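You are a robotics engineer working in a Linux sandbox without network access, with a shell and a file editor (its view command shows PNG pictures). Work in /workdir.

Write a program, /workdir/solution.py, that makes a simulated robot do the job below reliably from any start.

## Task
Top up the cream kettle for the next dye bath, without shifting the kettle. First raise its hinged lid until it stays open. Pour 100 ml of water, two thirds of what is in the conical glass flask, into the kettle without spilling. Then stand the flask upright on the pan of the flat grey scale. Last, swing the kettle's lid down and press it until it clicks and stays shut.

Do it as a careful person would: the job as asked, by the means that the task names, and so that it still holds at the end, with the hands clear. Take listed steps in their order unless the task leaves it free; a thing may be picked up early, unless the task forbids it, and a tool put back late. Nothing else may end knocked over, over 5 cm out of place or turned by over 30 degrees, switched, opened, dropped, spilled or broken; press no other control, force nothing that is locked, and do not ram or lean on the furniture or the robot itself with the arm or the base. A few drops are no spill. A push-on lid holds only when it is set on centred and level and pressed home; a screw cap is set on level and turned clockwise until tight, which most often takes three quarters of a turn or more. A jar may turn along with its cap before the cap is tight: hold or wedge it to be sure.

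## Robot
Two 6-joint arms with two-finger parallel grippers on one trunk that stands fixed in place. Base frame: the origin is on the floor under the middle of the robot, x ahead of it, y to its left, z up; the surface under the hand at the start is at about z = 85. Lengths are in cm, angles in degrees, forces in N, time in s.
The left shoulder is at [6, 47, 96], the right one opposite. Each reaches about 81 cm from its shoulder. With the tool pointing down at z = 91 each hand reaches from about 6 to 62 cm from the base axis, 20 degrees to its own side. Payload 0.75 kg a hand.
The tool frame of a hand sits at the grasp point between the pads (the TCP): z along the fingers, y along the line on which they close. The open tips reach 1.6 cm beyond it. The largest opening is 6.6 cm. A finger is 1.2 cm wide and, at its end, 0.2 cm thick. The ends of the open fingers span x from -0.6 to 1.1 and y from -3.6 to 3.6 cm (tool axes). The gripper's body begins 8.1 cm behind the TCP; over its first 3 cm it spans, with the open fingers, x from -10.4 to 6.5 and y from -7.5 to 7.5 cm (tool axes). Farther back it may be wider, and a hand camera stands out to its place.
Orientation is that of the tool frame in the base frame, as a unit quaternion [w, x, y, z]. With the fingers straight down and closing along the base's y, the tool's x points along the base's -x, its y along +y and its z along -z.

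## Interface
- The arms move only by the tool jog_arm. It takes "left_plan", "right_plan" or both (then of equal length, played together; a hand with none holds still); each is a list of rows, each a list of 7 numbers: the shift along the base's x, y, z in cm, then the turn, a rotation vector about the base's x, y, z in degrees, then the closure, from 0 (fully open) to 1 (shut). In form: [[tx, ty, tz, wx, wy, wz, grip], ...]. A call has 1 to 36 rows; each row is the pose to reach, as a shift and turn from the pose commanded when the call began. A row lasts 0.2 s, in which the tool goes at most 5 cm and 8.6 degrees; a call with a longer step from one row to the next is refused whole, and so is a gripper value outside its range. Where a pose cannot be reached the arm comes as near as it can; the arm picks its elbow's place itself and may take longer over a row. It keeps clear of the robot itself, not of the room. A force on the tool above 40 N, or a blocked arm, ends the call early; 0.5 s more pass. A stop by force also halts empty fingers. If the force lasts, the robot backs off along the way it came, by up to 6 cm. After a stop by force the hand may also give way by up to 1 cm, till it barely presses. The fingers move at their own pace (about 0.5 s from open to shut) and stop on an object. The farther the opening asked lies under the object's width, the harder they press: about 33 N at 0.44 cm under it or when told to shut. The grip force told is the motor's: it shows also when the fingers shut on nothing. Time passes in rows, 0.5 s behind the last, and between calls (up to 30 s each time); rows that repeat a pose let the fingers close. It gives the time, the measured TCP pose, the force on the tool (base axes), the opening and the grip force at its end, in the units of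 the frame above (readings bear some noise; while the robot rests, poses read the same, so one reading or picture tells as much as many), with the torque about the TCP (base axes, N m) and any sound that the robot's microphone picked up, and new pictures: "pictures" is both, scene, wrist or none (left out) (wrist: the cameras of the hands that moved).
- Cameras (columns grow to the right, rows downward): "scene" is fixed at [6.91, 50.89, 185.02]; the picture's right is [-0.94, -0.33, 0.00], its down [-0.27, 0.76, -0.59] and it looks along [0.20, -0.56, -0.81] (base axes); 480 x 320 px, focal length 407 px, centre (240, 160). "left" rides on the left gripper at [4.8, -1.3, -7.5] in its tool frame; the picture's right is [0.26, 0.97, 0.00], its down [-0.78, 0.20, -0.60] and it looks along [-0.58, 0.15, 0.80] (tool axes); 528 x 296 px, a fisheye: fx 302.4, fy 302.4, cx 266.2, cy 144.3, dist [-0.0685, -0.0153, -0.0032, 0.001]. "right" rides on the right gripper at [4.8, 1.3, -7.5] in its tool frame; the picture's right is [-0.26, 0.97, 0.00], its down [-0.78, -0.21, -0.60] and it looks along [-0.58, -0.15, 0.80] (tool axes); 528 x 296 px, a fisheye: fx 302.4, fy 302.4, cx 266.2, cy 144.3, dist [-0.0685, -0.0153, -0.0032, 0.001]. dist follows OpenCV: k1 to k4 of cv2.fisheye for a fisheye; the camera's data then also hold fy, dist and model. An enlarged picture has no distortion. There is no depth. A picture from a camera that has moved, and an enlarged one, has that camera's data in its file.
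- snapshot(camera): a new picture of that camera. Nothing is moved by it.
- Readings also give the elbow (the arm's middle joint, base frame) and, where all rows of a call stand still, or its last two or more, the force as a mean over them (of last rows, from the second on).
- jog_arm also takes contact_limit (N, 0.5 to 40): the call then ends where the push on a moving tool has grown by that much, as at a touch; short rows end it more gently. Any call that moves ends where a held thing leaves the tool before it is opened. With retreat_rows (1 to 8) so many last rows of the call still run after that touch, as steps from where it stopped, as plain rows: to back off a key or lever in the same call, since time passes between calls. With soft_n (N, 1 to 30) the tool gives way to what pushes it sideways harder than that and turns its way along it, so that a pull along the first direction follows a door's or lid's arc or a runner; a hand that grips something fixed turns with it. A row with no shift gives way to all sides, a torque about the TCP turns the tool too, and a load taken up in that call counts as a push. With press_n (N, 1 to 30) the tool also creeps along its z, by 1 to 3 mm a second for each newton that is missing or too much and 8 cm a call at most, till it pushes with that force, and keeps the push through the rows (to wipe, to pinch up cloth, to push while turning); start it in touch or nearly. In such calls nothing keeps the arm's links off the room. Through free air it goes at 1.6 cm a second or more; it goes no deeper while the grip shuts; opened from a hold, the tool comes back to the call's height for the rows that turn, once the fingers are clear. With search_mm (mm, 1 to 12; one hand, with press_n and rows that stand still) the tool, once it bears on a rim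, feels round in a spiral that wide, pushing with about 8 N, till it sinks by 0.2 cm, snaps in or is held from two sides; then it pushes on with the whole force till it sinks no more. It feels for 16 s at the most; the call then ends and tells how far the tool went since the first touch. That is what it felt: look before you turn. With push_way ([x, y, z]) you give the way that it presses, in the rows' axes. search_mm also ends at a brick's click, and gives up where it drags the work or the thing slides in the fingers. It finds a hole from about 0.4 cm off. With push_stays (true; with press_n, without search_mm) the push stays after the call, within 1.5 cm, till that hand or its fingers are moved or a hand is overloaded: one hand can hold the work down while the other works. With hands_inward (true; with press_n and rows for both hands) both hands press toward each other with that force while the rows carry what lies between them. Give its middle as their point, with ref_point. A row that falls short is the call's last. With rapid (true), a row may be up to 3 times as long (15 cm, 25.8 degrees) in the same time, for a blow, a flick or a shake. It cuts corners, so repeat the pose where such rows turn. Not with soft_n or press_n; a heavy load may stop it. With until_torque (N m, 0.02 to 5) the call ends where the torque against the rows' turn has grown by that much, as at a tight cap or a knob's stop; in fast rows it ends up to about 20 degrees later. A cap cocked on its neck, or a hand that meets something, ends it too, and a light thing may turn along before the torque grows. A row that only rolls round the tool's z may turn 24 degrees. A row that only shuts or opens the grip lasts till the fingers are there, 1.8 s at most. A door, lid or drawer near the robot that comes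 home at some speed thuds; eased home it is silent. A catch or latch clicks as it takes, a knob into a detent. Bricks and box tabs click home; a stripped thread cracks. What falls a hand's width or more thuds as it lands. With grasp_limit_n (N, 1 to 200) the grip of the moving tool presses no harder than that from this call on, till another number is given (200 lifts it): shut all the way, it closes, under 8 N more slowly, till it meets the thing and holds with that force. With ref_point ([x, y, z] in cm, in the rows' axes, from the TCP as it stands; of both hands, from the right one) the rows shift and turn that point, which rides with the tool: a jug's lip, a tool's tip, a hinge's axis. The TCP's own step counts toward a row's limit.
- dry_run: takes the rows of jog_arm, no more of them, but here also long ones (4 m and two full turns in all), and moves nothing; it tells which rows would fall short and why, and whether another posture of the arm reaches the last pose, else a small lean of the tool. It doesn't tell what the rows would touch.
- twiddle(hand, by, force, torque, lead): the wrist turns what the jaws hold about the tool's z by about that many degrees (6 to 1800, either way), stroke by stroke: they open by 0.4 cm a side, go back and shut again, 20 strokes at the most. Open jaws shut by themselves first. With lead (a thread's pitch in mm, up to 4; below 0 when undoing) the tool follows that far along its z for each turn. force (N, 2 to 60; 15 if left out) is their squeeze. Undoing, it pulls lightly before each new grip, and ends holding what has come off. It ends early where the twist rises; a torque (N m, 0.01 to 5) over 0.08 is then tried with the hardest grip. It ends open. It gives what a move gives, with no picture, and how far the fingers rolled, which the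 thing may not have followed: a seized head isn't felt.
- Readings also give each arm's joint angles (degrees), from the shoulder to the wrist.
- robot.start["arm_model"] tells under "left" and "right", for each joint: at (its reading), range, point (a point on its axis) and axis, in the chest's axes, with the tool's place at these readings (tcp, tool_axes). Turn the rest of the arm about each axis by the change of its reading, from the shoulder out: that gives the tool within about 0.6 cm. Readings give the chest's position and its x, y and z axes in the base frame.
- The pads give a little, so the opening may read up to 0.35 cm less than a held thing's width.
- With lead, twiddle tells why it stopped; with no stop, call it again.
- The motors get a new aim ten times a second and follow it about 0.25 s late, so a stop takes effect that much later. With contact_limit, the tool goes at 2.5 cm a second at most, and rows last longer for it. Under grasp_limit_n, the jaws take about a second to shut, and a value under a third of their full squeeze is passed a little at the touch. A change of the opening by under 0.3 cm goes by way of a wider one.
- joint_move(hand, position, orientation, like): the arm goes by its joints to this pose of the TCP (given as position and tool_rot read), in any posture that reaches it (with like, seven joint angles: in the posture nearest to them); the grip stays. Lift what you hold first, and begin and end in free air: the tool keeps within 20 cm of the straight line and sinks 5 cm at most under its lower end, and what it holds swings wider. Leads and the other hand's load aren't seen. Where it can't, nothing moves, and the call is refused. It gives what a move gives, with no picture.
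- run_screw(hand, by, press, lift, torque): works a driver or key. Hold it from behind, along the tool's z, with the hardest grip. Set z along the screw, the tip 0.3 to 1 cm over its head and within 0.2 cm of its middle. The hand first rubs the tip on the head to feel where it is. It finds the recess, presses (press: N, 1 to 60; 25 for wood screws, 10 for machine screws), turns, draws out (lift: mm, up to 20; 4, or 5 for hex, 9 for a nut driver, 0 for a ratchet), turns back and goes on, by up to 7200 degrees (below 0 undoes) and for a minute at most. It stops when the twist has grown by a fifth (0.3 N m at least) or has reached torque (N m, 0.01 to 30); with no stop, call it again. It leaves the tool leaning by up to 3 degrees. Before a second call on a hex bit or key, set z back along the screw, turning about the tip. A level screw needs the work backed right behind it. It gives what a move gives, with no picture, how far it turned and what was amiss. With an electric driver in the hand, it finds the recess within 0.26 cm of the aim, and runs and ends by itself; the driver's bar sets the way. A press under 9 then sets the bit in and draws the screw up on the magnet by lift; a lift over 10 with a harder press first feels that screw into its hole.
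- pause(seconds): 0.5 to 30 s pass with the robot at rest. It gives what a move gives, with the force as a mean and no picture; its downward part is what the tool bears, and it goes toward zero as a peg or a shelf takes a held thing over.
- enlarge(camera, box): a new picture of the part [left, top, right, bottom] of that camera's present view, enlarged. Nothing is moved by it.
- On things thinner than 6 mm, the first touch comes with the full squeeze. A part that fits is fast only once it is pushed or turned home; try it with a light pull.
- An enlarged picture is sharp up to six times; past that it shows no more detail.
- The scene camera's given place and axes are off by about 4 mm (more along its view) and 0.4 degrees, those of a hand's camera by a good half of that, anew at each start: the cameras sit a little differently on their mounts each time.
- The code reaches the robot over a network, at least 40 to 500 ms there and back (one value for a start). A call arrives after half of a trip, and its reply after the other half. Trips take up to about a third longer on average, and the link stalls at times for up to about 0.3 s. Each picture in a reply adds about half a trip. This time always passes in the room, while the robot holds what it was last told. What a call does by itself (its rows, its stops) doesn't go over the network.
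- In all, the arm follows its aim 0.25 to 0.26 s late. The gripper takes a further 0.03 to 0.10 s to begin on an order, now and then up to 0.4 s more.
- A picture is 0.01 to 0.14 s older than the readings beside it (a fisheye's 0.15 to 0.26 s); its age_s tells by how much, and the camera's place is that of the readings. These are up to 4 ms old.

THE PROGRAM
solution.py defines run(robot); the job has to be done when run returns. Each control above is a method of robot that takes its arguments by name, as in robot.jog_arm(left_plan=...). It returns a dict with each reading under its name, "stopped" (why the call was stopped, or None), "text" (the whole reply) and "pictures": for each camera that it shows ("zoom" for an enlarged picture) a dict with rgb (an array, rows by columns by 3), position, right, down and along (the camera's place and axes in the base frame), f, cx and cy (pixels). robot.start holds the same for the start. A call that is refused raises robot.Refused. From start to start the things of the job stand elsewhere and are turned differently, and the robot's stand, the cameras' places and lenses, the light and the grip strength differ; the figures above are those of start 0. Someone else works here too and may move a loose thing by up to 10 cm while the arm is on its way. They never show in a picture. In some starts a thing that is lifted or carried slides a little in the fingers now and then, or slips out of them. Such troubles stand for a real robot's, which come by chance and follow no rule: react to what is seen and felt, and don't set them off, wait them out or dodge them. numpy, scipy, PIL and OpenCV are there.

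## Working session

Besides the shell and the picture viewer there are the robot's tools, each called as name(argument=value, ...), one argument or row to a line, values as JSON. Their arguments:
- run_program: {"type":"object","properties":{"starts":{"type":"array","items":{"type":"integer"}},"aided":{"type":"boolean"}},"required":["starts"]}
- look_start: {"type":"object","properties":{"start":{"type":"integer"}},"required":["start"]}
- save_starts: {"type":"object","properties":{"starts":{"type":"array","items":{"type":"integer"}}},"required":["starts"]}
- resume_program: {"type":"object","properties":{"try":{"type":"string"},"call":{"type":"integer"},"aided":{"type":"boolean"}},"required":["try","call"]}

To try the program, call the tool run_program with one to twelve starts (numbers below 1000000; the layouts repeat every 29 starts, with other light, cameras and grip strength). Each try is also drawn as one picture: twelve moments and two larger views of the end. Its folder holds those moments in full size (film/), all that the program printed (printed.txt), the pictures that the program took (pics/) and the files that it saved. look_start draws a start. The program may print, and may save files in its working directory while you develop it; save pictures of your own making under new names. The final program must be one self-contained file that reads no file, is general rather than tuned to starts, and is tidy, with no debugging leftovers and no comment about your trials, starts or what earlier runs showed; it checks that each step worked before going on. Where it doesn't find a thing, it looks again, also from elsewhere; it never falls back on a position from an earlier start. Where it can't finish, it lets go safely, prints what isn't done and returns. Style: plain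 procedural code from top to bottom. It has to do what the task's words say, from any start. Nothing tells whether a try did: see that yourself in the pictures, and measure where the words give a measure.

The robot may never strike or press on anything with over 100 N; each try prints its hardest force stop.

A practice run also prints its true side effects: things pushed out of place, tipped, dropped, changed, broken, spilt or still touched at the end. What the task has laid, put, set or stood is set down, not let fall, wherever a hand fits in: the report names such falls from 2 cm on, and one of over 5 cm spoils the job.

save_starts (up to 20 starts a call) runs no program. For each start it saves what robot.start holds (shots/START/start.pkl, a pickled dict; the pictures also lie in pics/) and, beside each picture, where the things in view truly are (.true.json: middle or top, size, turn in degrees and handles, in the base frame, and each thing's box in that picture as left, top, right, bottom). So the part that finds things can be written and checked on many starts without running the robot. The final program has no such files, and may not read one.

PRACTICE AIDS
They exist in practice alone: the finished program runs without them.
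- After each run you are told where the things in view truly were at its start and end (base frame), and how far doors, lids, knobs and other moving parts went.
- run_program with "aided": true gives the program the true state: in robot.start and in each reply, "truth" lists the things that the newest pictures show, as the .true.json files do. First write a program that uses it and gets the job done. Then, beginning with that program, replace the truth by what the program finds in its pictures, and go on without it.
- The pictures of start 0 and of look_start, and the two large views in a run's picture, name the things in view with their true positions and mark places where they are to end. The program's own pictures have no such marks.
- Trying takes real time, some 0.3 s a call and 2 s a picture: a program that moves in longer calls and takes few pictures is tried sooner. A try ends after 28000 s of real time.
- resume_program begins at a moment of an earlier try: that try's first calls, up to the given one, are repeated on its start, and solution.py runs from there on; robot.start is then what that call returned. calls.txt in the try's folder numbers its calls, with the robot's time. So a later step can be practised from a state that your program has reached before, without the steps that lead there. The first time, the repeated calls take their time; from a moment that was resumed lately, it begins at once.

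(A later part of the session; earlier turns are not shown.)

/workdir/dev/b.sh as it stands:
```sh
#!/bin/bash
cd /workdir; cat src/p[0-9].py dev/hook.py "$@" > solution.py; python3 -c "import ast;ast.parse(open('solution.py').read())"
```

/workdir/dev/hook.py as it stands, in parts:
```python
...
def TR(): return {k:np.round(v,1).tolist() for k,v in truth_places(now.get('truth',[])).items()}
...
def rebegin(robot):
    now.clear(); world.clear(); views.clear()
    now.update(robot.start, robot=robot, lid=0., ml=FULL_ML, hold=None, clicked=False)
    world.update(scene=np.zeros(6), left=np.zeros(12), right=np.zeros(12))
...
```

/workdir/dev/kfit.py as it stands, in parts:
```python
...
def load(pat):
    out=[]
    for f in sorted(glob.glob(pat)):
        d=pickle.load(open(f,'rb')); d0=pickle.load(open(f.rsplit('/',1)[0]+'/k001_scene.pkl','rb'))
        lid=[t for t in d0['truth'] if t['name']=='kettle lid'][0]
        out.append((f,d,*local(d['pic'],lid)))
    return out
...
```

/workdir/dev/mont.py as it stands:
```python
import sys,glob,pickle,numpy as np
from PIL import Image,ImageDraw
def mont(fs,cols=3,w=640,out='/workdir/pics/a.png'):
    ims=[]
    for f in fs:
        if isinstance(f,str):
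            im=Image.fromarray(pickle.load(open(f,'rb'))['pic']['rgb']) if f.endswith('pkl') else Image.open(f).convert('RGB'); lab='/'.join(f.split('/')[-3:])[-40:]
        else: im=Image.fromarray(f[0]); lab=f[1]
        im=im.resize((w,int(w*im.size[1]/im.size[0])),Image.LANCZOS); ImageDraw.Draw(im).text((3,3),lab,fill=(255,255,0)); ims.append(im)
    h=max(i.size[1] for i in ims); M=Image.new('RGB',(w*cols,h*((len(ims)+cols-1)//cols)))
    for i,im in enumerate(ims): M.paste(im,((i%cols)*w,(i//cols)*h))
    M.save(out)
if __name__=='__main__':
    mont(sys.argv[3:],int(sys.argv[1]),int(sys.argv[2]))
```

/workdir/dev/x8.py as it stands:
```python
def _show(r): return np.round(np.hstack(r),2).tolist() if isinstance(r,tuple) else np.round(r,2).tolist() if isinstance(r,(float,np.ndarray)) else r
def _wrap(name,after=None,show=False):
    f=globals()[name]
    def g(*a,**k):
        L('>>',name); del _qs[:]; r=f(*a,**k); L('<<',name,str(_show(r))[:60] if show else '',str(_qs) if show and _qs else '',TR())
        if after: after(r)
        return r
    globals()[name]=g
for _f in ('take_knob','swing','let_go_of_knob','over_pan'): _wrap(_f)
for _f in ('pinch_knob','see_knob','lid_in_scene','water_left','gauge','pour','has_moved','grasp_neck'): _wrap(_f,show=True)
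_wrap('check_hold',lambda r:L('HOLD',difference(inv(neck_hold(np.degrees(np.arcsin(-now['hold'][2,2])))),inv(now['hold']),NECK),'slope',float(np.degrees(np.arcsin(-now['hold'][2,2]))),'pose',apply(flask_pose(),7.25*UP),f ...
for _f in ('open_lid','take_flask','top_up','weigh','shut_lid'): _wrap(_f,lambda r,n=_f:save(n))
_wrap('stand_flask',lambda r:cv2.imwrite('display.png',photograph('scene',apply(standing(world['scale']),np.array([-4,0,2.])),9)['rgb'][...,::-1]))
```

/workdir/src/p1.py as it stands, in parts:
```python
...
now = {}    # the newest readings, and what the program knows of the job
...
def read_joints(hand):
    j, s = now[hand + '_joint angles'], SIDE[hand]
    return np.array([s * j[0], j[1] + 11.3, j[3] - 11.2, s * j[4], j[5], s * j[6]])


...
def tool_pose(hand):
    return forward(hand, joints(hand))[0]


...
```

run_program(
  starts=[100,101,102,103,104,105,106,107,108,109,110,111],
)

```text
start 100: the program ran to its end; ended at 173 s after 124 calls; force stops 10, the hardest at 40 N; side effects: flask is still touched; picture: runs/035_start100/film.png
truly, at the start (base frame, cm): kettle lid middle [37.5, 16.1, 104.9], turned to -0.0 degrees (shut 0.0, open 82.0); conical flask middle [33.1, -39.3, 92.2], turned -171.0 degrees; kettle middle [35.4, 14.2, 94.8], turned -136.0 degrees; yarn scale pan top [45.8, -15.0, 86.8], turned -90.0 degrees; wad of wool waste middle [29.5, -50.5, 85.7], turned 10.0 degrees; wad of wool waste middle [35.0, -53.5, 85.7], turned -40.0 degrees; wad of wool waste middle [41.0, -51.5, 85.7], turned -90.0 degrees; empty paper tube middle [50.0, -64.0, 86.4], turned 90.0 degrees; yarn scale tare button middle [35.4, -20.5, 86.9], slid to -0.0 (shut 0.0, open 0.2); lint roller middle [60.2,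 -34.9, 87.6], turned 0.0 degrees; kettle switch middle [27.0, 19.5, 87.2], turned to -0.0 degrees (shut 0.0, open 14.0); rust yarn cop middle [53.5, 72.5, 87.6], turned 83.0 degrees; threaded madder yarn cop middle [70.0, -59.0, 101.8], turned -90.0 degrees
truly, at the end (base frame, cm): kettle lid middle [33.9, 12.8, 110.6], turned to 81.9 degrees (shut 0.0, open 82.0); conical flask middle [49.3, 8.3, 119.9], turned -171.0 degrees; kettle middle [35.5, 14.3, 94.8], turned -137.0 degrees; yarn scale pan top [45.8, -15.0, 86.8], turned -90.0 degrees
truly, parts that move: kettle lid turns from 0 (shut) to 82 (open) degrees: -0 at the start, -0 to 82 on the way, 81.9 at the end; yarn scale tare button slides from 0 (shut) to 2 (open) mm: -0 at the start, -0 to -0 on the way, -0 at the end; kettle switch turns from 0 (shut) to 14 (open) degrees: -0 at the start, -0 to -0 on the way, 0 at the end; lint roller drum turns from 0 (shut) to 360 (open) degrees: -0 at the start, -0 to -0 on the way, -0 at the end; stapler arm turns from 0 (shut) to 9 (open) degrees: -0 at the start, -0 to -0 on the way, -0 at the end; reel crank turns from 0 (shut) to 360 (open) degrees: 0 at the start, 0 to 0 on the way, 0 at the end
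Stopped: the arm with the flask was stopped. Not done: pouring 100 ml, standing the flask on the scale, shutting the lid.
The right hand is not clear: there is no way to the scale.

start 101: the program ran to its end; ended at 219 s after 168 calls; force stops 0; side effects: none; picture: runs/035_start101/film.png
truly, at the start (base frame, cm): kettle lid middle [44.1, 16.3, 104.9], turned to -0.0 degrees (shut 0.0, open 82.0); conical flask middle [40.1, -41.1, 92.2], turned -109.0 degrees; kettle middle [43.1, 18.9, 94.8], turned 112.0 degrees; yarn scale pan top [45.8, -15.0, 86.8], turned -90.0 degrees; wad of wool waste middle [29.5, -50.5, 85.7], turned 10.0 degrees; wad of wool waste middle [35.0, -53.5, 85.7], turned -40.0 degrees; wad of wool waste middle [41.0, -51.5, 85.7], turned -90.0 degrees; empty paper tube middle [50.0, -64.0, 86.4], turned 90.0 degrees; yarn scale tare button middle [35.4, -20.5, 86.9], slid to -0.0 (shut 0.0, open 0.2); lint roller middle [60.2, -34.9, 87.6], turned 0.0 degrees; kettle switch middle [51.1, 24.8, 87.2], turned to -0.0 degrees (shut 0.0, open 14.0); threaded madder yarn cop middle [70.0, -59.0, 101.8], turned -90.0 degrees; rust yarn cop middle [53.5, 72.5, 87.6], turned 83.0 degrees
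truly, at the end (base frame, cm): kettle lid middle [44.1, 16.3, 104.9], turned to -0.0 degrees (shut 0.0, open 82.0); conical flask middle [45.5, -15.0, 94.0], turned -67.0 degrees; kettle middle [43.1, 18.9, 94.8], turned 112.0 degrees; yarn scale pan top [45.8, -15.0, 86.8], turned -90.0 degrees; wad of wool waste middle [35.0, -53.5, 85.7], turned -40.0 degrees; wad of wool waste middle [41.0, -51.5, 85.7], turned -90.0 degrees; wad of wool waste middle [29.5, -50.5, 85.7], turned 10.0 degrees; threaded madder yarn cop middle [70.0, -59.0, 101.8], turned -90.0 degrees; lint roller middle [60.2, -34.9, 87.6], turned 0.0 degrees; empty paper tube middle [50.0, -64.0, 86.4], turned 90.0 degrees
truly, parts that move: kettle lid turns from 0 (shut) to 82 (open) degrees: -0 at the start, -0 to 82 on the way, -0 at the end; yarn scale tare button slides from 0 (shut) to 2 (open) mm: -0 at the start, -0 to -0 on the way, -0 at the end; kettle switch turns from 0 (shut) to 14 (open) degrees: -0 at the start, -0 to -0 on the way, 0 at the end; lint roller drum turns from 0 (shut) to 360 (open) degrees: -0 at the start, -0 to -0 on the way, -0 at the end; stapler arm turns from 0 (shut) to 9 (open) degrees: -0 at the start, -0 to -0 on the way, -0 at the end
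Done: about 96 ml poured, the flask on the scale, the lid shut.

start 102: the program ran to its end; ended at 260 s after 173 calls; force stops 0; side effects: none; picture: runs/035_start102/film.png
truly, at the start (base frame, cm): kettle lid middle [42.4, 11.0, 104.9], turned to -0.0 degrees (shut 0.0, open 82.0); conical flask middle [38.0, -37.8, 92.2], turned 177.0 degrees; kettle middle [40.9, 13.3, 94.8], turned 123.0 degrees; yarn scale pan top [50.8, -15.0, 86.8], turned -90.0 degrees; wad of wool waste middle [34.5, -50.5, 85.7], turned 10.0 degrees; wad of wool waste middle [40.0, -53.5, 85.7], turned -40.0 degrees; wad of wool waste middle [46.0, -51.5, 85.7], turned -90.0 degrees; yarn scale tare button middle [40.4, -20.5, 86.9], slid to -0.0 (shut 0.0, open 0.2); empty paper tube middle [55.0, -64.0, 86.4], turned 90.0 degrees; kettle switch middle [47.6, 20.6, 87.2], turned to -0.0 degrees (shut 0.0, open 14.0); lint roller middle [65.2, -34.9, 87.6], turned 0.0 degrees
truly, at the end (base frame, cm): kettle lid middle [42.4, 11.0, 104.9], turned to -0.0 degrees (shut 0.0, open 82.0); conical flask middle [50.8, -15.0, 94.0], turned -150.0 degrees; kettle middle [40.9, 13.3, 94.8], turned 123.0 degrees; yarn scale pan top [50.8, -15.0, 86.8], turned -90.0 degrees; wad of wool waste middle [34.5, -50.5, 85.7], turned 10.0 degrees; wad of wool waste middle [40.0, -53.5, 85.7], turned -40.0 degrees; wad of wool waste middle [46.0, -51.5, 85.7], turned -90.0 degrees
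truly, parts that move: kettle lid turns from 0 (shut) to 82 (open) degrees: -0 at the start, -0 to 82 on the way, -0 at the end; yarn scale tare button slides from 0 (shut) to 2 (open) mm: -0 at the start, -0 to -0 on the way, -0 at the end; kettle switch turns from 0 (shut) to 14 (open) degrees: -0 at the start, -0 to -0 on the way, 0 at the end; lint roller drum turns from 0 (shut) to 360 (open) degrees: -0 at the start, -0 to -0 on the way, -0 at the end; stapler arm turns from 0 (shut) to 9 (open) degrees: -0 at the start, -0 to -0 on the way, -0 at the end
Done: about 100 ml poured, the flask on the scale, the lid shut.

start 103: the program ran to its end; ended at 320 s after 188 calls; force stops 0; side effects: none; picture: runs/035_start103/film.png
truly, at the start (base frame, cm): kettle lid middle [36.5, 12.1, 104.9], turned to -0.0 degrees (shut 0.0, open 82.0); conical flask middle [36.5, -35.3, 92.2], turned -171.0 degrees; kettle middle [37.6, 9.5, 94.8], turned -65.0 degrees; yarn scale pan top [45.8, -15.0, 86.8], turned -90.0 degrees; wad of wool waste middle [29.5, -50.5, 85.7], turned 10.0 degrees; wad of wool waste middle [35.0, -53.5, 85.7], turned -40.0 degrees; wad of wool waste middle [41.0, -51.5, 85.7], turned -90.0 degrees; empty paper tube middle [50.0, -64.0, 86.4], turned 90.0 degrees; yarn scale tare button middle [35.4, -20.5, 86.9], slid to -0.0 (shut 0.0, open 0.2); lint roller middle [60.2, -34.9, 87.6], turned 0.0 degrees; threaded madder yarn cop middle [70.0, -59.0, 101.8], turned -90.0 degrees; rust yarn cop middle [53.5, 72.5, 87.6], turned 83.0 degrees
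truly, at the end (base frame, cm): kettle lid middle [36.6, 12.0, 104.9], turned to -0.0 degrees (shut 0.0, open 82.0); conical flask middle [45.8, -15.3, 94.0], turned 172.0 degrees; kettle middle [37.7, 9.4, 94.8], turned -67.0 degrees; yarn scale pan top [45.8, -15.0, 86.8], turned -90.0 degrees; wad of wool waste middle [35.0, -53.5, 85.7], turned -40.0 degrees; wad of wool waste middle [29.5, -50.5, 85.7], turned 10.0 degrees; wad of wool waste middle [41.0, -51.5, 85.7], turned -90.0 degrees; threaded madder yarn cop middle [70.0, -59.0, 101.8], turned -90.0 degrees; lint roller middle [60.2, -34.9, 87.6], turned 0.0 degrees; empty paper tube middle [50.0, -64.0, 86.4], turned 90.0 degrees; rust yarn cop middle [53.5, 72.5, 87.6], turned 83.0 degrees
truly, parts that move: kettle lid turns from 0 (shut) to 82 (open) degrees: -0 at the start, -0 to 82 on the way, -0 at the end; yarn scale tare button slides from 0 (shut) to 2 (open) mm: -0 at the start, -0 to -0 on the way, -0 at the end; kettle switch turns from 0 (shut) to 14 (open) degrees: -0 at the start, -0 to -0 on the way, 0 at the end; lint roller drum turns from 0 (shut) to 360 (open) degrees: -0 at the start, -0 to -0 on the way, -0 at the end; stapler arm turns from 0 (shut) to 9 (open) degrees: -0 at the start, -0 to -0 on the way, -0 at the end
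Done: about 96 ml poured, the flask on the scale, the lid shut.

start 104: the program ran to its end; ended at 275 s after 219 calls; force stops 0; side effects: none; picture: runs/035_start104/film.png
truly, at the start (base frame, cm): kettle lid middle [34.0, 15.1, 104.9], turned to -0.0 degrees (shut 0.0, open 82.0); conical flask middle [42.1, -27.3, 92.2], turned -26.0 degrees; kettle middle [31.4, 14.0, 94.8], turned -156.0 degrees; yarn scale pan top [45.8, -10.0, 86.8], turned -90.0 degrees; wad of wool waste middle [29.5, -45.5, 85.7], turned 10.0 degrees; wad of wool waste middle [35.0, -48.5, 85.7], turned -40.0 degrees; wad of wool waste middle [41.0, -46.5, 85.7], turned -90.0 degrees; empty paper tube middle [50.0, -59.0, 86.4], turned 90.0 degrees; kettle switch middle [25.3, 21.9, 87.2], turned to -0.0 degrees (shut 0.0, open 14.0); lint roller middle [60.2, -29.9, 87.6], turned 0.0 degrees; yarn scale tare button middle [35.4, -15.5, 86.9], slid to -0.0 (shut 0.0, open 0.2); threaded madder yarn cop middle [70.0, -54.0, 101.8], turned -90.0 degrees
truly, at the end (base frame, cm): kettle lid middle [33.9, 15.2, 104.9], turned to -0.0 degrees (shut 0.0, open 82.0); conical flask middle [45.9, -10.0, 94.0], turned 48.0 degrees; kettle middle [31.4, 14.1, 94.8], turned -156.0 degrees; yarn scale pan top [45.8, -10.0, 86.8], turned -90.0 degrees; wad of wool waste middle [35.0, -48.5, 85.7], turned -40.0 degrees; wad of wool waste middle [41.0, -46.5, 85.7], turned -90.0 degrees; wad of wool waste middle [29.5, -45.5, 85.7], turned 10.0 degrees; empty paper tube middle [50.0, -59.0, 86.4], turned 90.0 degrees; threaded madder yarn cop middle [70.0, -54.0, 101.8], turned -90.0 degrees
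truly, parts that move: kettle lid turns from 0 (shut) to 82 (open) degrees: -0 at the start, -0 to 81.8 on the way, -0 at the end; kettle switch turns from 0 (shut) to 14 (open) degrees: -0 at the start, -0 to -0 on the way, 0 at the end; yarn scale tare button slides from 0 (shut) to 2 (open) mm: -0 at the start, -0 to -0 on the way, -0 at the end; lint roller drum turns from 0 (shut) to 360 (open) degrees: -0 at the start, -0 to -0 on the way, -0 at the end; stapler arm turns from 0 (shut) to 9 (open) degrees: -0 at the start, -0 to -0 on the way, -0 at the end; left bench drawer slides from 0 (shut) to 330 (open) mm: 0 at the start, 0 to 0 on the way, 0 at the end
Done: about 98 ml poured, the flask on the scale, the lid shut.

start 105: the program ran to its end; ended at 268 s after 194 calls; force stops 0; side effects: none; picture: runs/035_start105/film.png
truly, at the start (base frame, cm): kettle lid middle [44.2, 8.4, 104.9], turned to -0.0 degrees (shut 0.0, open 82.0); conical flask middle [36.7, -35.0, 92.2], turned -85.0 degrees; kettle middle [46.9, 9.3, 94.8], turned 20.0 degrees; yarn scale pan top [50.8, -15.0, 86.8], turned -90.0 degrees; wad of wool waste middle [34.5, -50.5, 85.7], turned 10.0 degrees; wad of wool waste middle [40.0, -53.5, 85.7], turned -40.0 degrees; wad of wool waste middle [46.0, -51.5, 85.7], turned -90.0 degrees; yarn scale tare button middle [40.4, -20.5, 86.9], slid to -0.0 (shut 0.0, open 0.2); empty paper tube middle [55.0, -64.0, 86.4], turned 90.0 degrees; lint roller middle [65.2, -34.9, 87.6], turned 0.0 degrees
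truly, at the end (base frame, cm): kettle lid middle [44.2, 8.4, 104.9], turned to -0.0 degrees (shut 0.0, open 82.0); conical flask middle [51.1, -14.9, 94.0], turned -75.0 degrees; kettle middle [46.9, 9.3, 94.8], turned 19.0 degrees; yarn scale pan top [50.8, -15.0, 86.8], turned -90.0 degrees; wad of wool waste middle [34.5, -50.5, 85.7], turned 10.0 degrees; wad of wool waste middle [40.0, -53.5, 85.7], turned -40.0 degrees; wad of wool waste middle [46.0, -51.5, 85.7], turned -90.0 degrees
truly, parts that move: kettle lid turns from 0 (shut) to 82 (open) degrees: -0 at the start, -0 to 82 on the way, -0 at the end; yarn scale tare button slides from 0 (shut) to 2 (open) mm: -0 at the start, -0 to -0 on the way, -0 at the end; kettle switch turns from 0 (shut) to 14 (open) degrees: -0 at the start, -0 to -0 on the way, 0 at the end; lint roller drum turns from 0 (shut) to 360 (open) degrees: -0 at the start, -0 to -0 on the way, -0 at the end; stapler arm turns from 0 (shut) to 9 (open) degrees: -0 at the start, -0 to -0 on the way, -0 at the end; reel crank turns from 0 (shut) to 360 (open) degrees: 0 at the start, 0 to 0 on the way, 0 at the end
Done: about 98 ml poured, the flask on the scale, the lid shut.

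start 106: the program ran to its end; ended at 250 s after 201 calls; force stops 0; side effects: none; picture: runs/035_start106/film.png
truly, at the start (base frame, cm): kettle lid middle [44.7, 10.1, 104.9], turned to -0.0 degrees (shut 0.0, open 82.0); conical flask middle [34.5, -45.8, 92.2], turned -62.0 degrees; kettle middle [44.6, 7.3, 94.8], turned -92.0 degrees; yarn scale pan top [45.8, -20.0, 86.8], turned -90.0 degrees; wad of wool waste middle [29.5, -55.5, 85.7], turned 10.0 degrees; wad of wool waste middle [35.0, -58.5, 85.7], turned -40.0 degrees; wad of wool waste middle [41.0, -56.5, 85.7], turned -90.0 degrees; yarn scale tare button middle [35.4, -25.5, 86.9], slid to -0.0 (shut 0.0, open 0.2); lint roller middle [60.2, -39.9, 87.6], turned 0.0 degrees; empty paper tube middle [50.0, -69.0, 86.4], turned 90.0 degrees; rust yarn cop middle [53.5, 67.5, 87.6], turned 83.0 degrees; yarn scale middle [44.0, -20.0, 85.9], turned -90.0 degrees
truly, at the end (base frame, cm): kettle lid middle [44.9, 10.0, 104.9], turned to -0.0 degrees (shut 0.0, open 82.0); conical flask middle [45.8, -19.8, 94.0], turned -51.0 degrees; kettle middle [44.7, 7.2, 94.8], turned -93.0 degrees; yarn scale pan top [45.8, -20.0, 86.8], turned -90.0 degrees; wad of wool waste middle [29.5, -55.5, 85.7], turned 10.0 degrees; wad of wool waste middle [41.0, -56.5, 85.7], turned -90.0 degrees; wad of wool waste middle [35.0, -58.5, 85.7], turned -40.0 degrees; lint roller middle [60.2, -39.9, 87.6], turned 0.0 degrees; yarn scale tare button middle [35.4, -25.5, 86.9], slid to -0.0 (shut 0.0, open 0.2); threaded madder yarn cop middle [70.0, -64.0, 101.8], turned -90.0 degrees
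truly, parts that move: kettle lid turns from 0 (shut) to 82 (open) degrees: -0 at the start, -0 to 82 on the way, -0 at the end; yarn scale tare button slides from 0 (shut) to 2 (open) mm: -0 at the start, -0 to -0 on the way, -0 at the end; kettle switch turns from 0 (shut) to 14 (open) degrees: -0 at the start, -0 to -0 on the way, 0 at the end; lint roller drum turns from 0 (shut) to 360 (open) degrees: -0 at the start, -0 to -0 on the way, -0 at the end; stapler arm turns from 0 (shut) to 9 (open) degrees: -0 at the start, -0 to -0 on the way, -0 at the end
Done: about 98 ml poured, the flask on the scale, the lid shut.

start 107: the program ran to its end; ended at 259 s after 206 calls; force stops 0; side effects: none; picture: runs/035_start107/film.png
truly, at the start (base frame, cm): kettle lid middle [37.8, 11.2, 104.9], turned to -0.0 degrees (shut 0.0, open 82.0); conical flask middle [41.5, -42.1, 92.2], turned -70.0 degrees; kettle middle [36.2, 8.9, 94.8], turned -124.0 degrees; yarn scale pan top [45.8, -15.0, 86.8], turned -90.0 degrees; wad of wool waste middle [29.5, -50.5, 85.7], turned 10.0 degrees; wad of wool waste middle [35.0, -53.5, 85.7], turned -40.0 degrees; wad of wool waste middle [41.0, -51.5, 85.7], turned -90.0 degrees; empty paper tube middle [50.0, -64.0, 86.4], turned 90.0 degrees; yarn scale tare button middle [35.4, -20.5, 86.9], slid to -0.0 (shut 0.0, open 0.2); lint roller middle [60.2, -34.9, 87.6], turned 0.0 degrees; rust yarn cop middle [53.5, 72.5, 87.6], turned 83.0 degrees; threaded madder yarn cop middle [70.0, -59.0, 101.8], turned -90.0 degrees
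truly, at the end (base frame, cm): kettle lid middle [37.6, 11.3, 104.9], turned to -0.0 degrees (shut 0.0, open 82.0); conical flask middle [46.2, -15.0, 94.0], turned -26.0 degrees; kettle middle [36.1, 9.0, 94.8], turned -123.0 degrees; yarn scale pan top [45.8, -15.0, 86.8], turned -90.0 degrees; wad of wool waste middle [35.0, -53.5, 85.7], turned -40.0 degrees; wad of wool waste middle [29.5, -50.5, 85.7], turned 10.0 degrees; wad of wool waste middle [41.0, -51.5, 85.7], turned -90.0 degrees; threaded madder yarn cop middle [70.0, -59.0, 101.8], turned -90.0 degrees; lint roller middle [60.2, -34.9, 87.6], turned 0.0 degrees; empty paper tube middle [50.0, -64.0, 86.4], turned 90.0 degrees
truly, parts that move: kettle lid turns from 0 (shut) to 82 (open) degrees: -0 at the start, -0 to 82 on the way, -0 at the end; yarn scale tare button slides from 0 (shut) to 2 (open) mm: -0 at the start, -0 to -0 on the way, -0 at the end; kettle switch turns from 0 (shut) to 14 (open) degrees: -0 at the start, -0 to -0 on the way, 0 at the end; lint roller drum turns from 0 (shut) to 360 (open) degrees: -0 at the start, -0 to -0 on the way, -0 at the end; stapler arm turns from 0 (shut) to 9 (open) degrees: -0 at the start, -0 to -0 on the way, -0 at the end
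Done: about 100 ml poured, the flask on the scale, the lid shut.

start 108: the program ran to its end; ended at 252 s after 206 calls; force stops 0; side effects: none; picture: runs/035_start108/film.png
truly, at the start (base frame, cm): kettle lid middle [38.4, 14.6, 104.9], turned to -0.0 degrees (shut 0.0, open 82.0); conical flask middle [32.7, -30.5, 92.2], turned 31.0 degrees; kettle middle [35.9, 13.3, 94.8], turned -151.0 degrees; yarn scale pan top [45.8, -15.0, 86.8], turned -90.0 degrees; wad of wool waste middle [29.5, -50.5, 85.7], turned 10.0 degrees; wad of wool waste middle [35.0, -53.5, 85.7], turned -40.0 degrees; wad of wool waste middle [41.0, -51.5, 85.7], turned -90.0 degrees; kettle switch middle [29.2, 20.6, 87.2], turned to -0.0 degrees (shut 0.0, open 14.0); empty paper tube middle [50.0, -64.0, 86.4], turned 90.0 degrees; lint roller middle [60.2, -34.9, 87.6], turned 0.0 degrees; threaded madder yarn cop middle [70.0, -59.0, 101.8], turned -90.0 degrees; rust yarn cop middle [53.5, 72.5, 87.6], turned 83.0 degrees
truly, at the end (base frame, cm): kettle lid middle [38.2, 14.6, 104.9], turned to -0.0 degrees (shut 0.0, open 82.0); conical flask middle [45.8, -15.1, 94.0], turned 73.0 degrees; kettle middle [35.7, 13.3, 94.8], turned -153.0 degrees; yarn scale pan top [45.8, -15.0, 86.8], turned -90.0 degrees; wad of wool waste middle [35.0, -53.5, 85.7], turned -40.0 degrees; wad of wool waste middle [41.0, -51.5, 85.7], turned -90.0 degrees; wad of wool waste middle [29.5, -50.5, 85.7], turned 10.0 degrees; threaded madder yarn cop middle [70.0, -59.0, 101.8], turned -90.0 degrees; lint roller middle [60.2, -34.9, 87.6], turned 0.0 degrees; empty paper tube middle [50.0, -64.0, 86.4], turned 90.0 degrees
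truly, parts that move: kettle lid turns from 0 (shut) to 82 (open) degrees: -0 at the start, -0 to 82 on the way, -0 at the end; kettle switch turns from 0 (shut) to 14 (open) degrees: -0 at the start, -0 to -0 on the way, 0 at the end; yarn scale tare button slides from 0 (shut) to 2 (open) mm: -0 at the start, -0 to -0 on the way, -0 at the end; lint roller drum turns from 0 (shut) to 360 (open) degrees: -0 at the start, -0 to -0 on the way, -0 at the end; stapler arm turns from 0 (shut) to 9 (open) degrees: -0 at the start, -0 to -0 on the way, -0 at the end
Done: about 104 ml poured, the flask on the scale, the lid shut.

start 109: the program ran to its end; ended at 252 s after 196 calls; force stops 0; side effects: none; picture: runs/035_start109/film.png
truly, at the start (base frame, cm): kettle lid middle [32.8, 11.3, 104.9], turned to -0.0 degrees (shut 0.0, open 82.0); conical flask middle [27.5, -37.5, 92.2], turned -54.0 degrees; kettle middle [32.0, 14.0, 94.8], turned 107.0 degrees; yarn scale pan top [45.8, -20.0, 86.8], turned -90.0 degrees; wad of wool waste middle [29.5, -55.5, 85.7], turned 10.0 degrees; wad of wool waste middle [35.0, -58.5, 85.7], turned -40.0 degrees; wad of wool waste middle [41.0, -56.5, 85.7], turned -90.0 degrees; yarn scale tare button middle [35.4, -25.5, 86.9], slid to -0.0 (shut 0.0, open 0.2); lint roller middle [60.2, -39.9, 87.6], turned 0.0 degrees; empty paper tube middle [50.0, -69.0, 86.4], turned 90.0 degrees; kettle switch middle [40.6, 19.1, 87.2], turned to -0.0 degrees (shut 0.0, open 14.0); rust yarn cop middle [53.5, 67.5, 87.6], turned 83.0 degrees; yarn scale middle [44.0, -20.0, 85.9], turned -90.0 degrees
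truly, at the end (base frame, cm): kettle lid middle [32.8, 11.4, 104.9], turned to -0.0 degrees (shut 0.0, open 82.0); conical flask middle [46.3, -20.1, 94.0], turned -1.0 degrees; kettle middle [32.0, 14.0, 94.8], turned 107.0 degrees; yarn scale pan top [45.8, -20.0, 86.8], turned -90.0 degrees; wad of wool waste middle [29.5, -55.5, 85.7], turned 10.0 degrees; wad of wool waste middle [35.0, -58.5, 85.7], turned -40.0 degrees; wad of wool waste middle [41.0, -56.5, 85.7], turned -90.0 degrees; lint roller middle [60.2, -39.9, 87.6], turned 0.0 degrees; yarn scale tare button middle [35.4, -25.5, 86.9], slid to -0.0 (shut 0.0, open 0.2)
truly, parts that move: kettle lid turns from 0 (shut) to 82 (open) degrees: -0 at the start, -0 to 82 on the way, -0 at the end; yarn scale tare button slides from 0 (shut) to 2 (open) mm: -0 at the start, -0 to -0 on the way, -0 at the end; kettle switch turns from 0 (shut) to 14 (open) degrees: -0 at the start, -0 to -0 on the way, 0 at the end; lint roller drum turns from 0 (shut) to 360 (open) degrees: -0 at the start, -0 to -0 on the way, -0 at the end; left bench drawer slides from 0 (shut) to 330 (open) mm: 0 at the start, 0 to 0 on the way, 0 at the end; stapler arm turns from 0 (shut) to 9 (open) degrees: -0 at the start, -0 to -0 on the way, -0 at the end
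Done: about 102 ml poured, the flask on the scale, the lid shut.

start 110: the program ran to its end; ended at 237 s after 205 calls; force stops 0; side effects: none; picture: runs/035_start110/film.png
truly, at the start (base frame, cm): kettle lid middle [38.0, 2.7, 104.9], turned to -0.0 degrees (shut 0.0, open 82.0); conical flask middle [25.7, -45.8, 92.2], turned -77.0 degrees; kettle middle [40.8, 3.0, 94.8], turned 8.0 degrees; yarn scale pan top [45.8, -20.0, 86.8], turned -90.0 degrees; wad of wool waste middle [29.5, -55.5, 85.7], turned 10.0 degrees; wad of wool waste middle [35.0, -58.5, 85.7], turned -40.0 degrees; wad of wool waste middle [41.0, -56.5, 85.7], turned -90.0 degrees; yarn scale tare button middle [35.4, -25.5, 86.9], slid to -0.0 (shut 0.0, open 0.2); lint roller middle [60.2, -39.9, 87.6], turned 0.0 degrees; empty paper tube middle [50.0, -69.0, 86.4], turned 90.0 degrees; rust yarn cop middle [53.5, 67.5, 87.6], turned 83.0 degrees; yarn scale middle [44.0, -20.0, 85.9], turned -90.0 degrees
truly, at the end (base frame, cm): kettle lid middle [38.0, 2.7, 104.9], turned to -0.0 degrees (shut 0.0, open 82.0); conical flask middle [45.8, -19.8, 94.0], turned -107.0 degrees; kettle middle [40.8, 3.1, 94.8], turned 8.0 degrees; yarn scale pan top [45.8, -20.0, 86.8], turned -90.0 degrees; wad of wool waste middle [29.5, -55.5, 85.7], turned 10.0 degrees; wad of wool waste middle [41.0, -56.5, 85.7], turned -90.0 degrees; wad of wool waste middle [35.0, -58.5, 85.7], turned -40.0 degrees; lint roller middle [60.2, -39.9, 87.6], turned 0.0 degrees; yarn scale tare button middle [35.4, -25.5, 86.9], slid to -0.0 (shut 0.0, open 0.2); threaded madder yarn cop middle [70.0, -64.0, 101.8], turned -90.0 degrees
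truly, parts that move: kettle lid turns from 0 (shut) to 82 (open) degrees: -0 at the start, -0 to 82 on the way, -0 at the end; yarn scale tare button slides from 0 (shut) to 2 (open) mm: -0 at the start, -0 to -0 on the way, -0 at the end; kettle switch turns from 0 (shut) to 14 (open) degrees: -0 at the start, -0 to -0 on the way, 0 at the end; lint roller drum turns from 0 (shut) to 360 (open) degrees: -0 at the start, -0 to -0 on the way, -0 at the end; stapler arm turns from 0 (shut) to 9 (open) degrees: -0 at the start, -0 to -0 on the way, -0 at the end
Done: about 99 ml poured, the flask on the scale, the lid shut.

start 111: the program ran to its end; ended at 286 s after 193 calls; force stops 0; side effects: none; picture: runs/035_start111/film.png
truly, at the start (base frame, cm): kettle lid middle [32.9, 11.8, 104.9], turned to -0.0 degrees (shut 0.0, open 82.0); conical flask middle [36.8, -35.8, 92.2], turned 149.0 degrees; kettle middle [33.0, 14.6, 94.8], turned 88.0 degrees; yarn scale pan top [45.8, -10.0, 86.8], turned -90.0 degrees; wad of wool waste middle [29.5, -45.5, 85.7], turned 10.0 degrees; wad of wool waste middle [35.0, -48.5, 85.7], turned -40.0 degrees; wad of wool waste middle [41.0, -46.5, 85.7], turned -90.0 degrees; empty paper tube middle [50.0, -59.0, 86.4], turned 90.0 degrees; lint roller middle [60.2, -29.9, 87.6], turned 0.0 degrees; threaded madder yarn cop middle [70.0, -54.0, 101.8], turned -90.0 degrees; yarn scale tare button middle [35.4, -15.5, 86.9], slid to -0.0 (shut 0.0, open 0.2); kettle switch middle [42.7, 16.8, 87.2], turned to -0.0 degrees (shut 0.0, open 14.0)
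truly, at the end (base frame, cm): kettle lid middle [32.8, 11.9, 104.9], turned to -0.0 degrees (shut 0.0, open 82.0); conical flask middle [45.7, -9.8, 94.0], turned -175.0 degrees; kettle middle [33.0, 14.7, 94.8], turned 88.0 degrees; yarn scale pan top [45.8, -10.0, 86.8], turned -90.0 degrees; wad of wool waste middle [35.0, -48.5, 85.7], turned -40.0 degrees; wad of wool waste middle [41.0, -46.5, 85.7], turned -90.0 degrees; wad of wool waste middle [29.5, -45.5, 85.7], turned 10.0 degrees; threaded madder yarn cop middle [70.0, -54.0, 101.8], turned -90.0 degrees; empty paper tube middle [50.0, -59.0, 86.4], turned 90.0 degrees
truly, parts that move: kettle lid turns from 0 (shut) to 82 (open) degrees: -0 at the start, -0 to 82 on the way, -0 at the end; yarn scale tare button slides from 0 (shut) to 2 (open) mm: -0 at the start, -0 to -0 on the way, -0 at the end; kettle switch turns from 0 (shut) to 14 (open) degrees: -0 at the start, -0 to -0 on the way, 0 at the end; lint roller drum turns from 0 (shut) to 360 (open) degrees: -0 at the start, -0 to -0 on the way, -0 at the end; stapler arm turns from 0 (shut) to 9 (open) degrees: -0 at the start, -0 to -0 on the way, -0 at the end; left bench drawer slides from 0 (shut) to 330 (open) mm: 0 at the start, 0 to 0 on the way, 0 at the end; reel crank turns from 0 (shut) to 360 (open) degrees: 0 at the start, 0 to 0 on the way, 0 at the end
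Done: about 101 ml poured, the flask on the scale, the lid shut.
```

```bash
cd /workdir && cat > dev/disp.py <<'E'
# straightens the scale's display from each try's own widest late picture of the scale
import sys,glob,json,cv2,numpy as np,re,os
from mont import mont
def grid(cam,top):
    u,v=np.meshgrid(np.linspace(5.5,-5.5,330),np.linspace(2.5,-2.5,150))
    P=np.stack([top[0]-1.8-8.65+v,top[1]+u,np.full(u.shape,86.8)],-1)-cam['position']
    c=P@np.array([cam['right'],cam['down'],cam['along']]).T
    return np.array([cam['cx'],cam['cy']])+cam['f']*c[...,:2]/c[...,2:]
def flat(img,uv): return cv2.remap(img,(uv-.5).astype(np.float32),None,cv2.INTER_CUBIC)[...,::-1].copy()
out=[]
runs=sorted([r for a in sys.argv[1:] for r in glob.glob(f'/workdir/runs/{a}_start*')],key=lambda r:(r.split('/')[-1][:3],int(r.split('start')[-1])))
for r in runs:
    s=int(r.split('start')[-1]); T=json.load(open(f'/workdir/shots/{s%29}/pics/000_scene.true.json'))['things']
    top=np.array([t for t in T if t['name']=='yarn scale pan'][0]['top'])
    pick=None
    for f in sorted(glob.glob(r+'/pics/*_zoom.json'))[::-1]:
        cam=json.load(open(f)); c=(top-cam['position'])@np.array([cam['right'],cam['down'],cam['along']]).T
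        if np.linalg.norm(np.array([cam['cx'],cam['cy']])+cam['f']*c[:2]/c[2]-[240,160])<45: pick=f; break
    if pick: out.append((flat(cv2.imread(pick[:-4]+'png'),grid(cam,top)),r.split('/')[-1]+' '+pick[-13:-10]))
mont(out,4,330)
E
cd dev && python3 disp.py 035; cd ..; cat runs/035_start100/calls.txt | sed -n 80,130p | tr '\n' ';'
```

```text
80 91.9 s joint_move;81 93.1 s pause;82 93.3 s enlarge;83 93.7 s snapshot;84 95.5 s joint_move;85 96.9 s joint_move;86 98.1 s pause;87 98.3 s enlarge;88 98.7 s snapshot;89 108.5 s jog_arm;90 110.2 s joint_move;91 111.5 s joint_move;92 112.9 s joint_move;93 114.6 s joint_move;94 114.8 s snapshot;95 116.2 s jog_arm;96 116.4 s snapshot;97 117.8 s jog_arm;98 119.5 s jog_arm;99 121.0 s jog_arm;100 122.3 s jog_arm;101 122.5 s snapshot;102 123.0 s enlarge;103 134.1 s jog_arm;104 135.9 s jog_arm;105 136.2 s enlarge;106 136.6 s snapshot;107 141.9 s jog_arm;108 142.9 s joint_move;109 144.2 s jog_arm;110 145.6 s joint_move;111 149.2 s jog_arm;112 150.2 s joint_move;113 155.9 s jog_arm;114 156.9 s joint_move;115 157.9 s jog_arm;116 159.2 s joint_move;117 162.8 s jog_arm;118 164.2 s joint_move;119 167.8 s jog_arm;120 168.8 s joint_move;121 172.1 s jog_arm;122 172.3 s snapshot;123 172.8 s enlarge;
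```

View /workdir/pics/a.png

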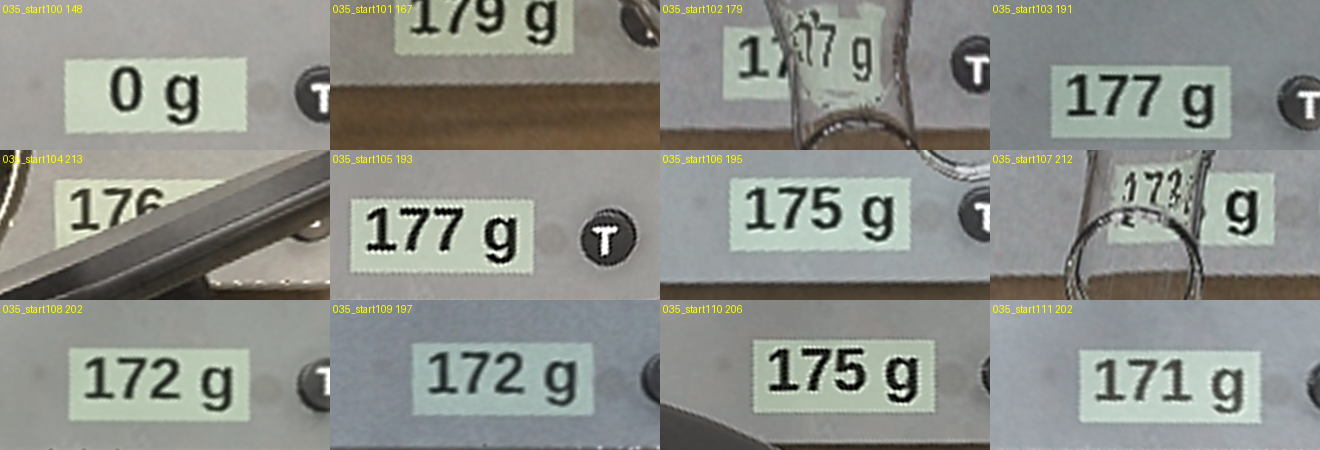

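View /workdir/runs/035_start100/film.png

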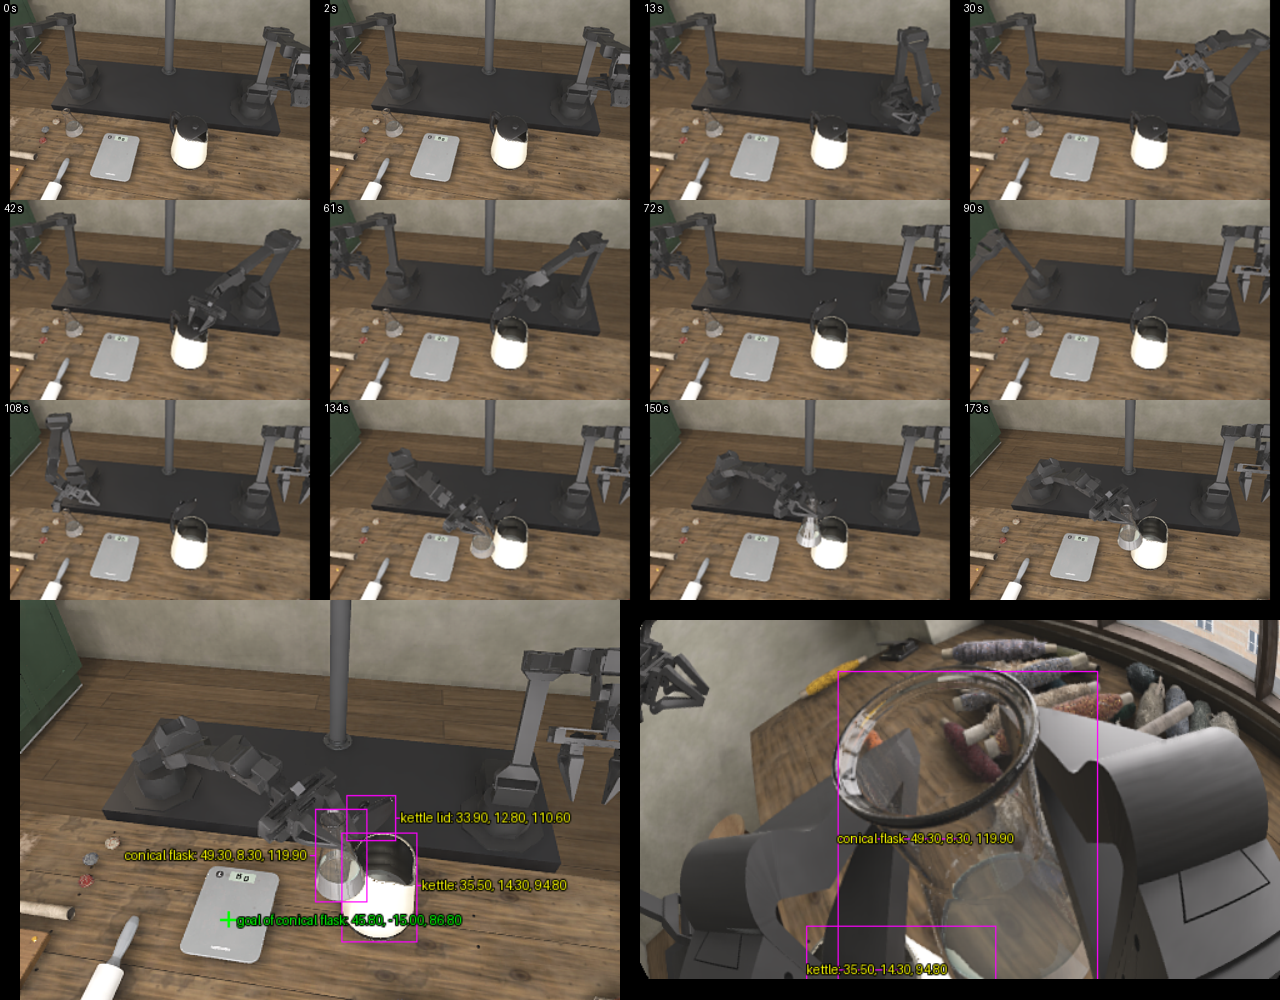

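```bash
cd /workdir && dev/b.sh dev/x8.py
```

```text
(no output)
```

run_program(
  starts=[100],
  aided=true,
)

```text
start 100: the program ran to its end; ended at 282 s after 196 calls; force stops 0; side effects: none; picture: runs/036_start100/film.png
truly, at the start (base frame, cm): kettle lid middle [37.5, 16.1, 104.9], turned to -0.0 degrees (shut 0.0, open 82.0); conical flask middle [33.1, -39.3, 92.2], turned -171.0 degrees; kettle middle [35.4, 14.2, 94.8], turned -136.0 degrees; yarn scale pan top [45.8, -15.0, 86.8], turned -90.0 degrees; wad of wool waste middle [29.5, -50.5, 85.7], turned 10.0 degrees; wad of wool waste middle [35.0, -53.5, 85.7], turned -40.0 degrees; wad of wool waste middle [41.0, -51.5, 85.7], turned -90.0 degrees; empty paper tube middle [50.0, -64.0, 86.4], turned 90.0 degrees; yarn scale tare button middle [35.4, -20.5, 86.9], slid to -0.0 (shut 0.0, open 0.2); lint roller middle [60.2, -34.9, 87.6], turned 0.0 degrees; kettle switch middle [27.0, 19.5, 87.2], turned to -0.0 degrees (shut 0.0, open 14.0); rust yarn cop middle [53.5, 72.5, 87.6], turned 83.0 degrees; threaded madder yarn cop middle [70.0, -59.0, 101.8], turned -90.0 degrees
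truly, at the end (base frame, cm): kettle lid middle [37.4, 16.3, 104.9], turned to -0.0 degrees (shut 0.0, open 82.0); conical flask middle [46.2, -14.9, 94.0], turned 174.0 degrees; kettle middle [35.4, 14.4, 94.8], turned -135.0 degrees; yarn scale pan top [45.8, -15.0, 86.8], turned -90.0 degrees; wad of wool waste middle [41.0, -51.5, 85.7], turned -90.0 degrees; wad of wool waste middle [35.0, -53.5, 85.7], turned -40.0 degrees; wad of wool waste middle [29.5, -50.5, 85.7], turned 10.0 degrees; threaded madder yarn cop middle [70.0, -59.0, 101.8], turned -90.0 degrees; lint roller middle [60.2, -34.9, 87.6], turned 0.0 degrees; empty paper tube middle [50.0, -64.0, 86.4], turned 90.0 degrees
truly, parts that move: kettle lid turns from 0 (shut) to 82 (open) degrees: -0 at the start, -0 to 82 on the way, -0 at the end; yarn scale tare button slides from 0 (shut) to 2 (open) mm: -0 at the start, -0 to -0 on the way, -0 at the end; kettle switch turns from 0 (shut) to 14 (open) degrees: -0 at the start, -0 to -0 on the way, 0 at the end; lint roller drum turns from 0 (shut) to 360 (open) degrees: -0 at the start, -0 to -0 on the way, -0 at the end; stapler arm turns from 0 (shut) to 9 (open) degrees: -0 at the start, -0 to -0 on the way, -0 at the end; reel crank turns from 0 (shut) to 360 (open) degrees: 0 at the start, 0 to 0 on the way, 0 at the end
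Done: about 96 ml poured, the flask on the scale, the lid shut.
```

```bash
cd /workdir && cat > dev/x13.py <<'E'
def run(robot):
    rebegin(robot)
    print(read_joints('right').round(1), now['right_contact_force'], robot.start.get('stopped'), TR())
    print(np.round(tool_pose('right'),2).tolist())
E
dev/b.sh dev/x13.py; grep -n "call .* right" runs/036_start100/log.txt | sed -n 20,60p | cut -c1-150; grep HOLD runs/036_start100/log.txt | head -3
```

```text
130:[86.3]  call 75 joint_move right 0 q [-4, 41, 72, 74, 93, 76] F [-16.8, -0.3, 1.0] w 6.6 0.1  
131:[87.5]  call 76 pause right 0 q [-4, 41, 72, 74, 93, 76] F [-16.3, 0.0, 0.3] w 6.6 0.0  
137:[90.2]  call 79 joint_move right 0 q [7, 17, 92, 65, 76, 55] F [15.1, 0.5, 1.2] w 6.6 0.0  
138:[91.5]  call 80 joint_move right 0 q [17, -7, 113, 57, 60, 34] F [12.9, 0.5, 3.0] w 6.6 0.1  
139:[92.7]  call 81 pause right 0 q [17, -7, 113, 57, 60, 33] F [12.9, 1.3, 1.8] w 6.6 0.2  
145:[100.2]  call 84 jog_arm right 3 q [17, -7, 113, 57, 60, 33] F [8.9, 1.2, 0.3] w 6.6 0.2  
146:[101.6]  call 85 joint_move right 0 q [-2, -10, 106, 34, 40, 13] F [3.3, 0.3, -6.6] w 6.6 0.2  
147:[103.5]  call 86 joint_move right 0 q [-16, -4, 110, -12, -9, -37] F [0.7, 2.6, 7.6] w 6.6 0.1  
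148:[105.3]  call 87 joint_move right 0 q [-31, 1, 115, -60, -44, -83] F [2.2, 1.5, 6.8] w 6.6 0.1  
149:[107.1]  call 88 joint_move right 0 q [-46, 6, 120, -107, -86, -131] F [1.6, 0.4, 5.5] w 6.6 0.0  
150:[108.2]  call 89 joint_move right 0 q [-39, 13, 130, -119, -97, -146] F [1.8, -0.9, 6.2] w 6.6 0.1  
156:[109.8]  call 91 jog_arm right 2 q [-33, 13, 133, -114, -93, -147] F [9.3, -9.2, -7.6] w 6.6 0.1  
162:[111.4]  call 93 jog_arm right 2 q [-26, 13, 134, -108, -89, -147] F [1.2, -2.2, 8.0] w 6.6 0.1  
164:[112.9]  call 94 jog_arm right 3 q [-26, 13, 134, -108, -89, -148] F [0.0, -2.8, 6.8] w 3.2 28.3  
165:[114.4]  call 95 jog_arm right 4 q [-26, 10, 133, -109, -90, -144] F [0.5, 0.8, -13.5] w 3.2 27.9  
167:[115.8]  call 96 jog_arm right 3 q [-26, 0, 129, -109, -93, -130] F [2.5, 1.5, -12.9] w 3.2 28.0  
179:[123.5]  call 99 jog_arm right 28 q [65, 10, 87, -116, -16, -69] F [-5.2, -13.5, -5.5] w 3.2 28.1  
187:[128.2]  call 102 jog_arm right 16 q [62, 38, 45, -118, -30, -4] F [-12.4, -19.9, -10.0] w 3.17 27.3  
195:[131.2]  call 105 jog_arm right 7 q [62, 45, 34, -121, -32, 11] F [-8.4, -16.0, -5.8] w 3.17 26.8  
197:[139.0]  call 106 jog_arm right 35 q [62, 45, 34, -113, -31, 23] F [-8.9, -16.8, -5.3] w 3.15 27.4  
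199:[140.4]  call 107 jog_arm right 3 q [62, 45, 34, -112, -31, 23] F [-3.7, -8.2, -1.7] w 3.15 26.7  
201:[144.1]  call 108 pause right 0 q [62, 45, 34, -113, -30, 23] F [-3.7, -6.0, -1.9] w 3.15 27.0  
202:[147.5]  call 109 jog_arm right 13 q [62, 41, 41, -119, -30, 1] F [16.3, 25.5, 4.0] w 3.15 27.4  
204:[151.6]  call 110 jog_arm right 17 q [65, 10, 86, -115, -16, -69] F [9.5, 16.2, 2.4] w 3.15 26.8  
215:[158.2]  call 113 jog_arm right 25 q [33, 16, 111, -47, -35, -147] F [0.1, 1.3, 5.3] w 3.15 27.3  
221:[159.9]  call 115 jog_arm right 3 q [33, 16, 111, -46, -35, -146] F [-8.8, -6.3, 0.4] w 3.15 27.0  
223:[160.8]  call 116 jog_arm right 1 q [33, 17, 111, -47, -36, -147] F [-10.4, -8.2, 0.5] w 3.15 27.3  
225:[163.5]  call 117 pause right 0 q [33, 17, 111, -47, -36, -147] F [-7.0, -5.8, 1.8] w 3.15 27.5  
236:[165.5]  call 119 pause right 0 q [33, 17, 110, -47, -36, -147] F [-7.9, -5.3, 2.5] w 3.15 26.8  
247:[167.4]  call 121 pause right 0 q [33, 17, 110, -47, -36, -147] F [-5.6, -5.1, 1.5] w 3.15 27.1  
266:[176.7]  call 125 jog_arm right 24 q [64, 7, 89, -113, -16, -73] F [2.4, 1.4, -6.9] w 3.15 26.6  
274:[181.5]  call 128 jog_arm right 16 q [61, 36, 49, -115, -31, -8] F [-11.8, -17.4, -7.1] w 3.01 27.8  
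282:[184.2]  call 131 jog_arm right 6 q [61, 44, 36, -118, -33, 8] F [-11.6, -18.5, -5.8] w 3.01 28.2  
284:[191.7]  call 132 jog_arm right 34 q [60, 44, 37, -108, -33, 20] F [-3.8, -4.8, -0.4] w 3.01 28.1  
286:[193.0]  call 133 jog_arm right 3 q [60, 44, 37, -109, -33, 21] F [-6.7, -11.4, -5.3] w 3.01 27.9  
288:[196.7]  call 134 pause right 0 q [60, 44, 37, -109, -33, 21] F [-6.7, -8.9, -4.5] w 3.01 28.1  
289:[199.7]  call 135 jog_arm right 11 q [61, 40, 43, -118, -32, -1] F [15.2, 22.4, 2.7] w 3.01 27.6  
291:[203.9]  call 136 jog_arm right 17 q [64, 9, 87, -116, -17, -69] F [9.3, 15.2, 2.0] w 3.01 28.2  
302:[210.3]  call 139 jog_arm right 24 q [33, 17, 109, -49, -35, -145] F [1.1, 0.9, 6.0] w 2.94 25.7  
308:[212.0]  call 141 jog_arm right 3 q [33, 18, 109, -49, -36, -144] F [-10.8, -5.8, 0.9] w 2.97 26.7  
310:[213.0]  call 142 jog_arm right 1 q [33, 18, 109, -49, -35, -144] F [4.4, 1.1, -9.3] w 2.97 26.6  
[115.8] HOLD [0.03, -0.0, 0.04, 0.0, 0.0, 0.0] slope 10.81 pose [32.61, -39.45, 99.24] 0.21
[123.5] HOLD [0.06, -0.0, 0.05, 0.0, 0.0, 0.0] slope 10.52 pose [26.33, 3.03, 114.34] 1.01
[128.2] HOLD [-0.21, -0.0, 0.1, 0.0, 0.0, 0.0] slope 10.56 pose [27.89, 15.87, 119.24] 60.73
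```

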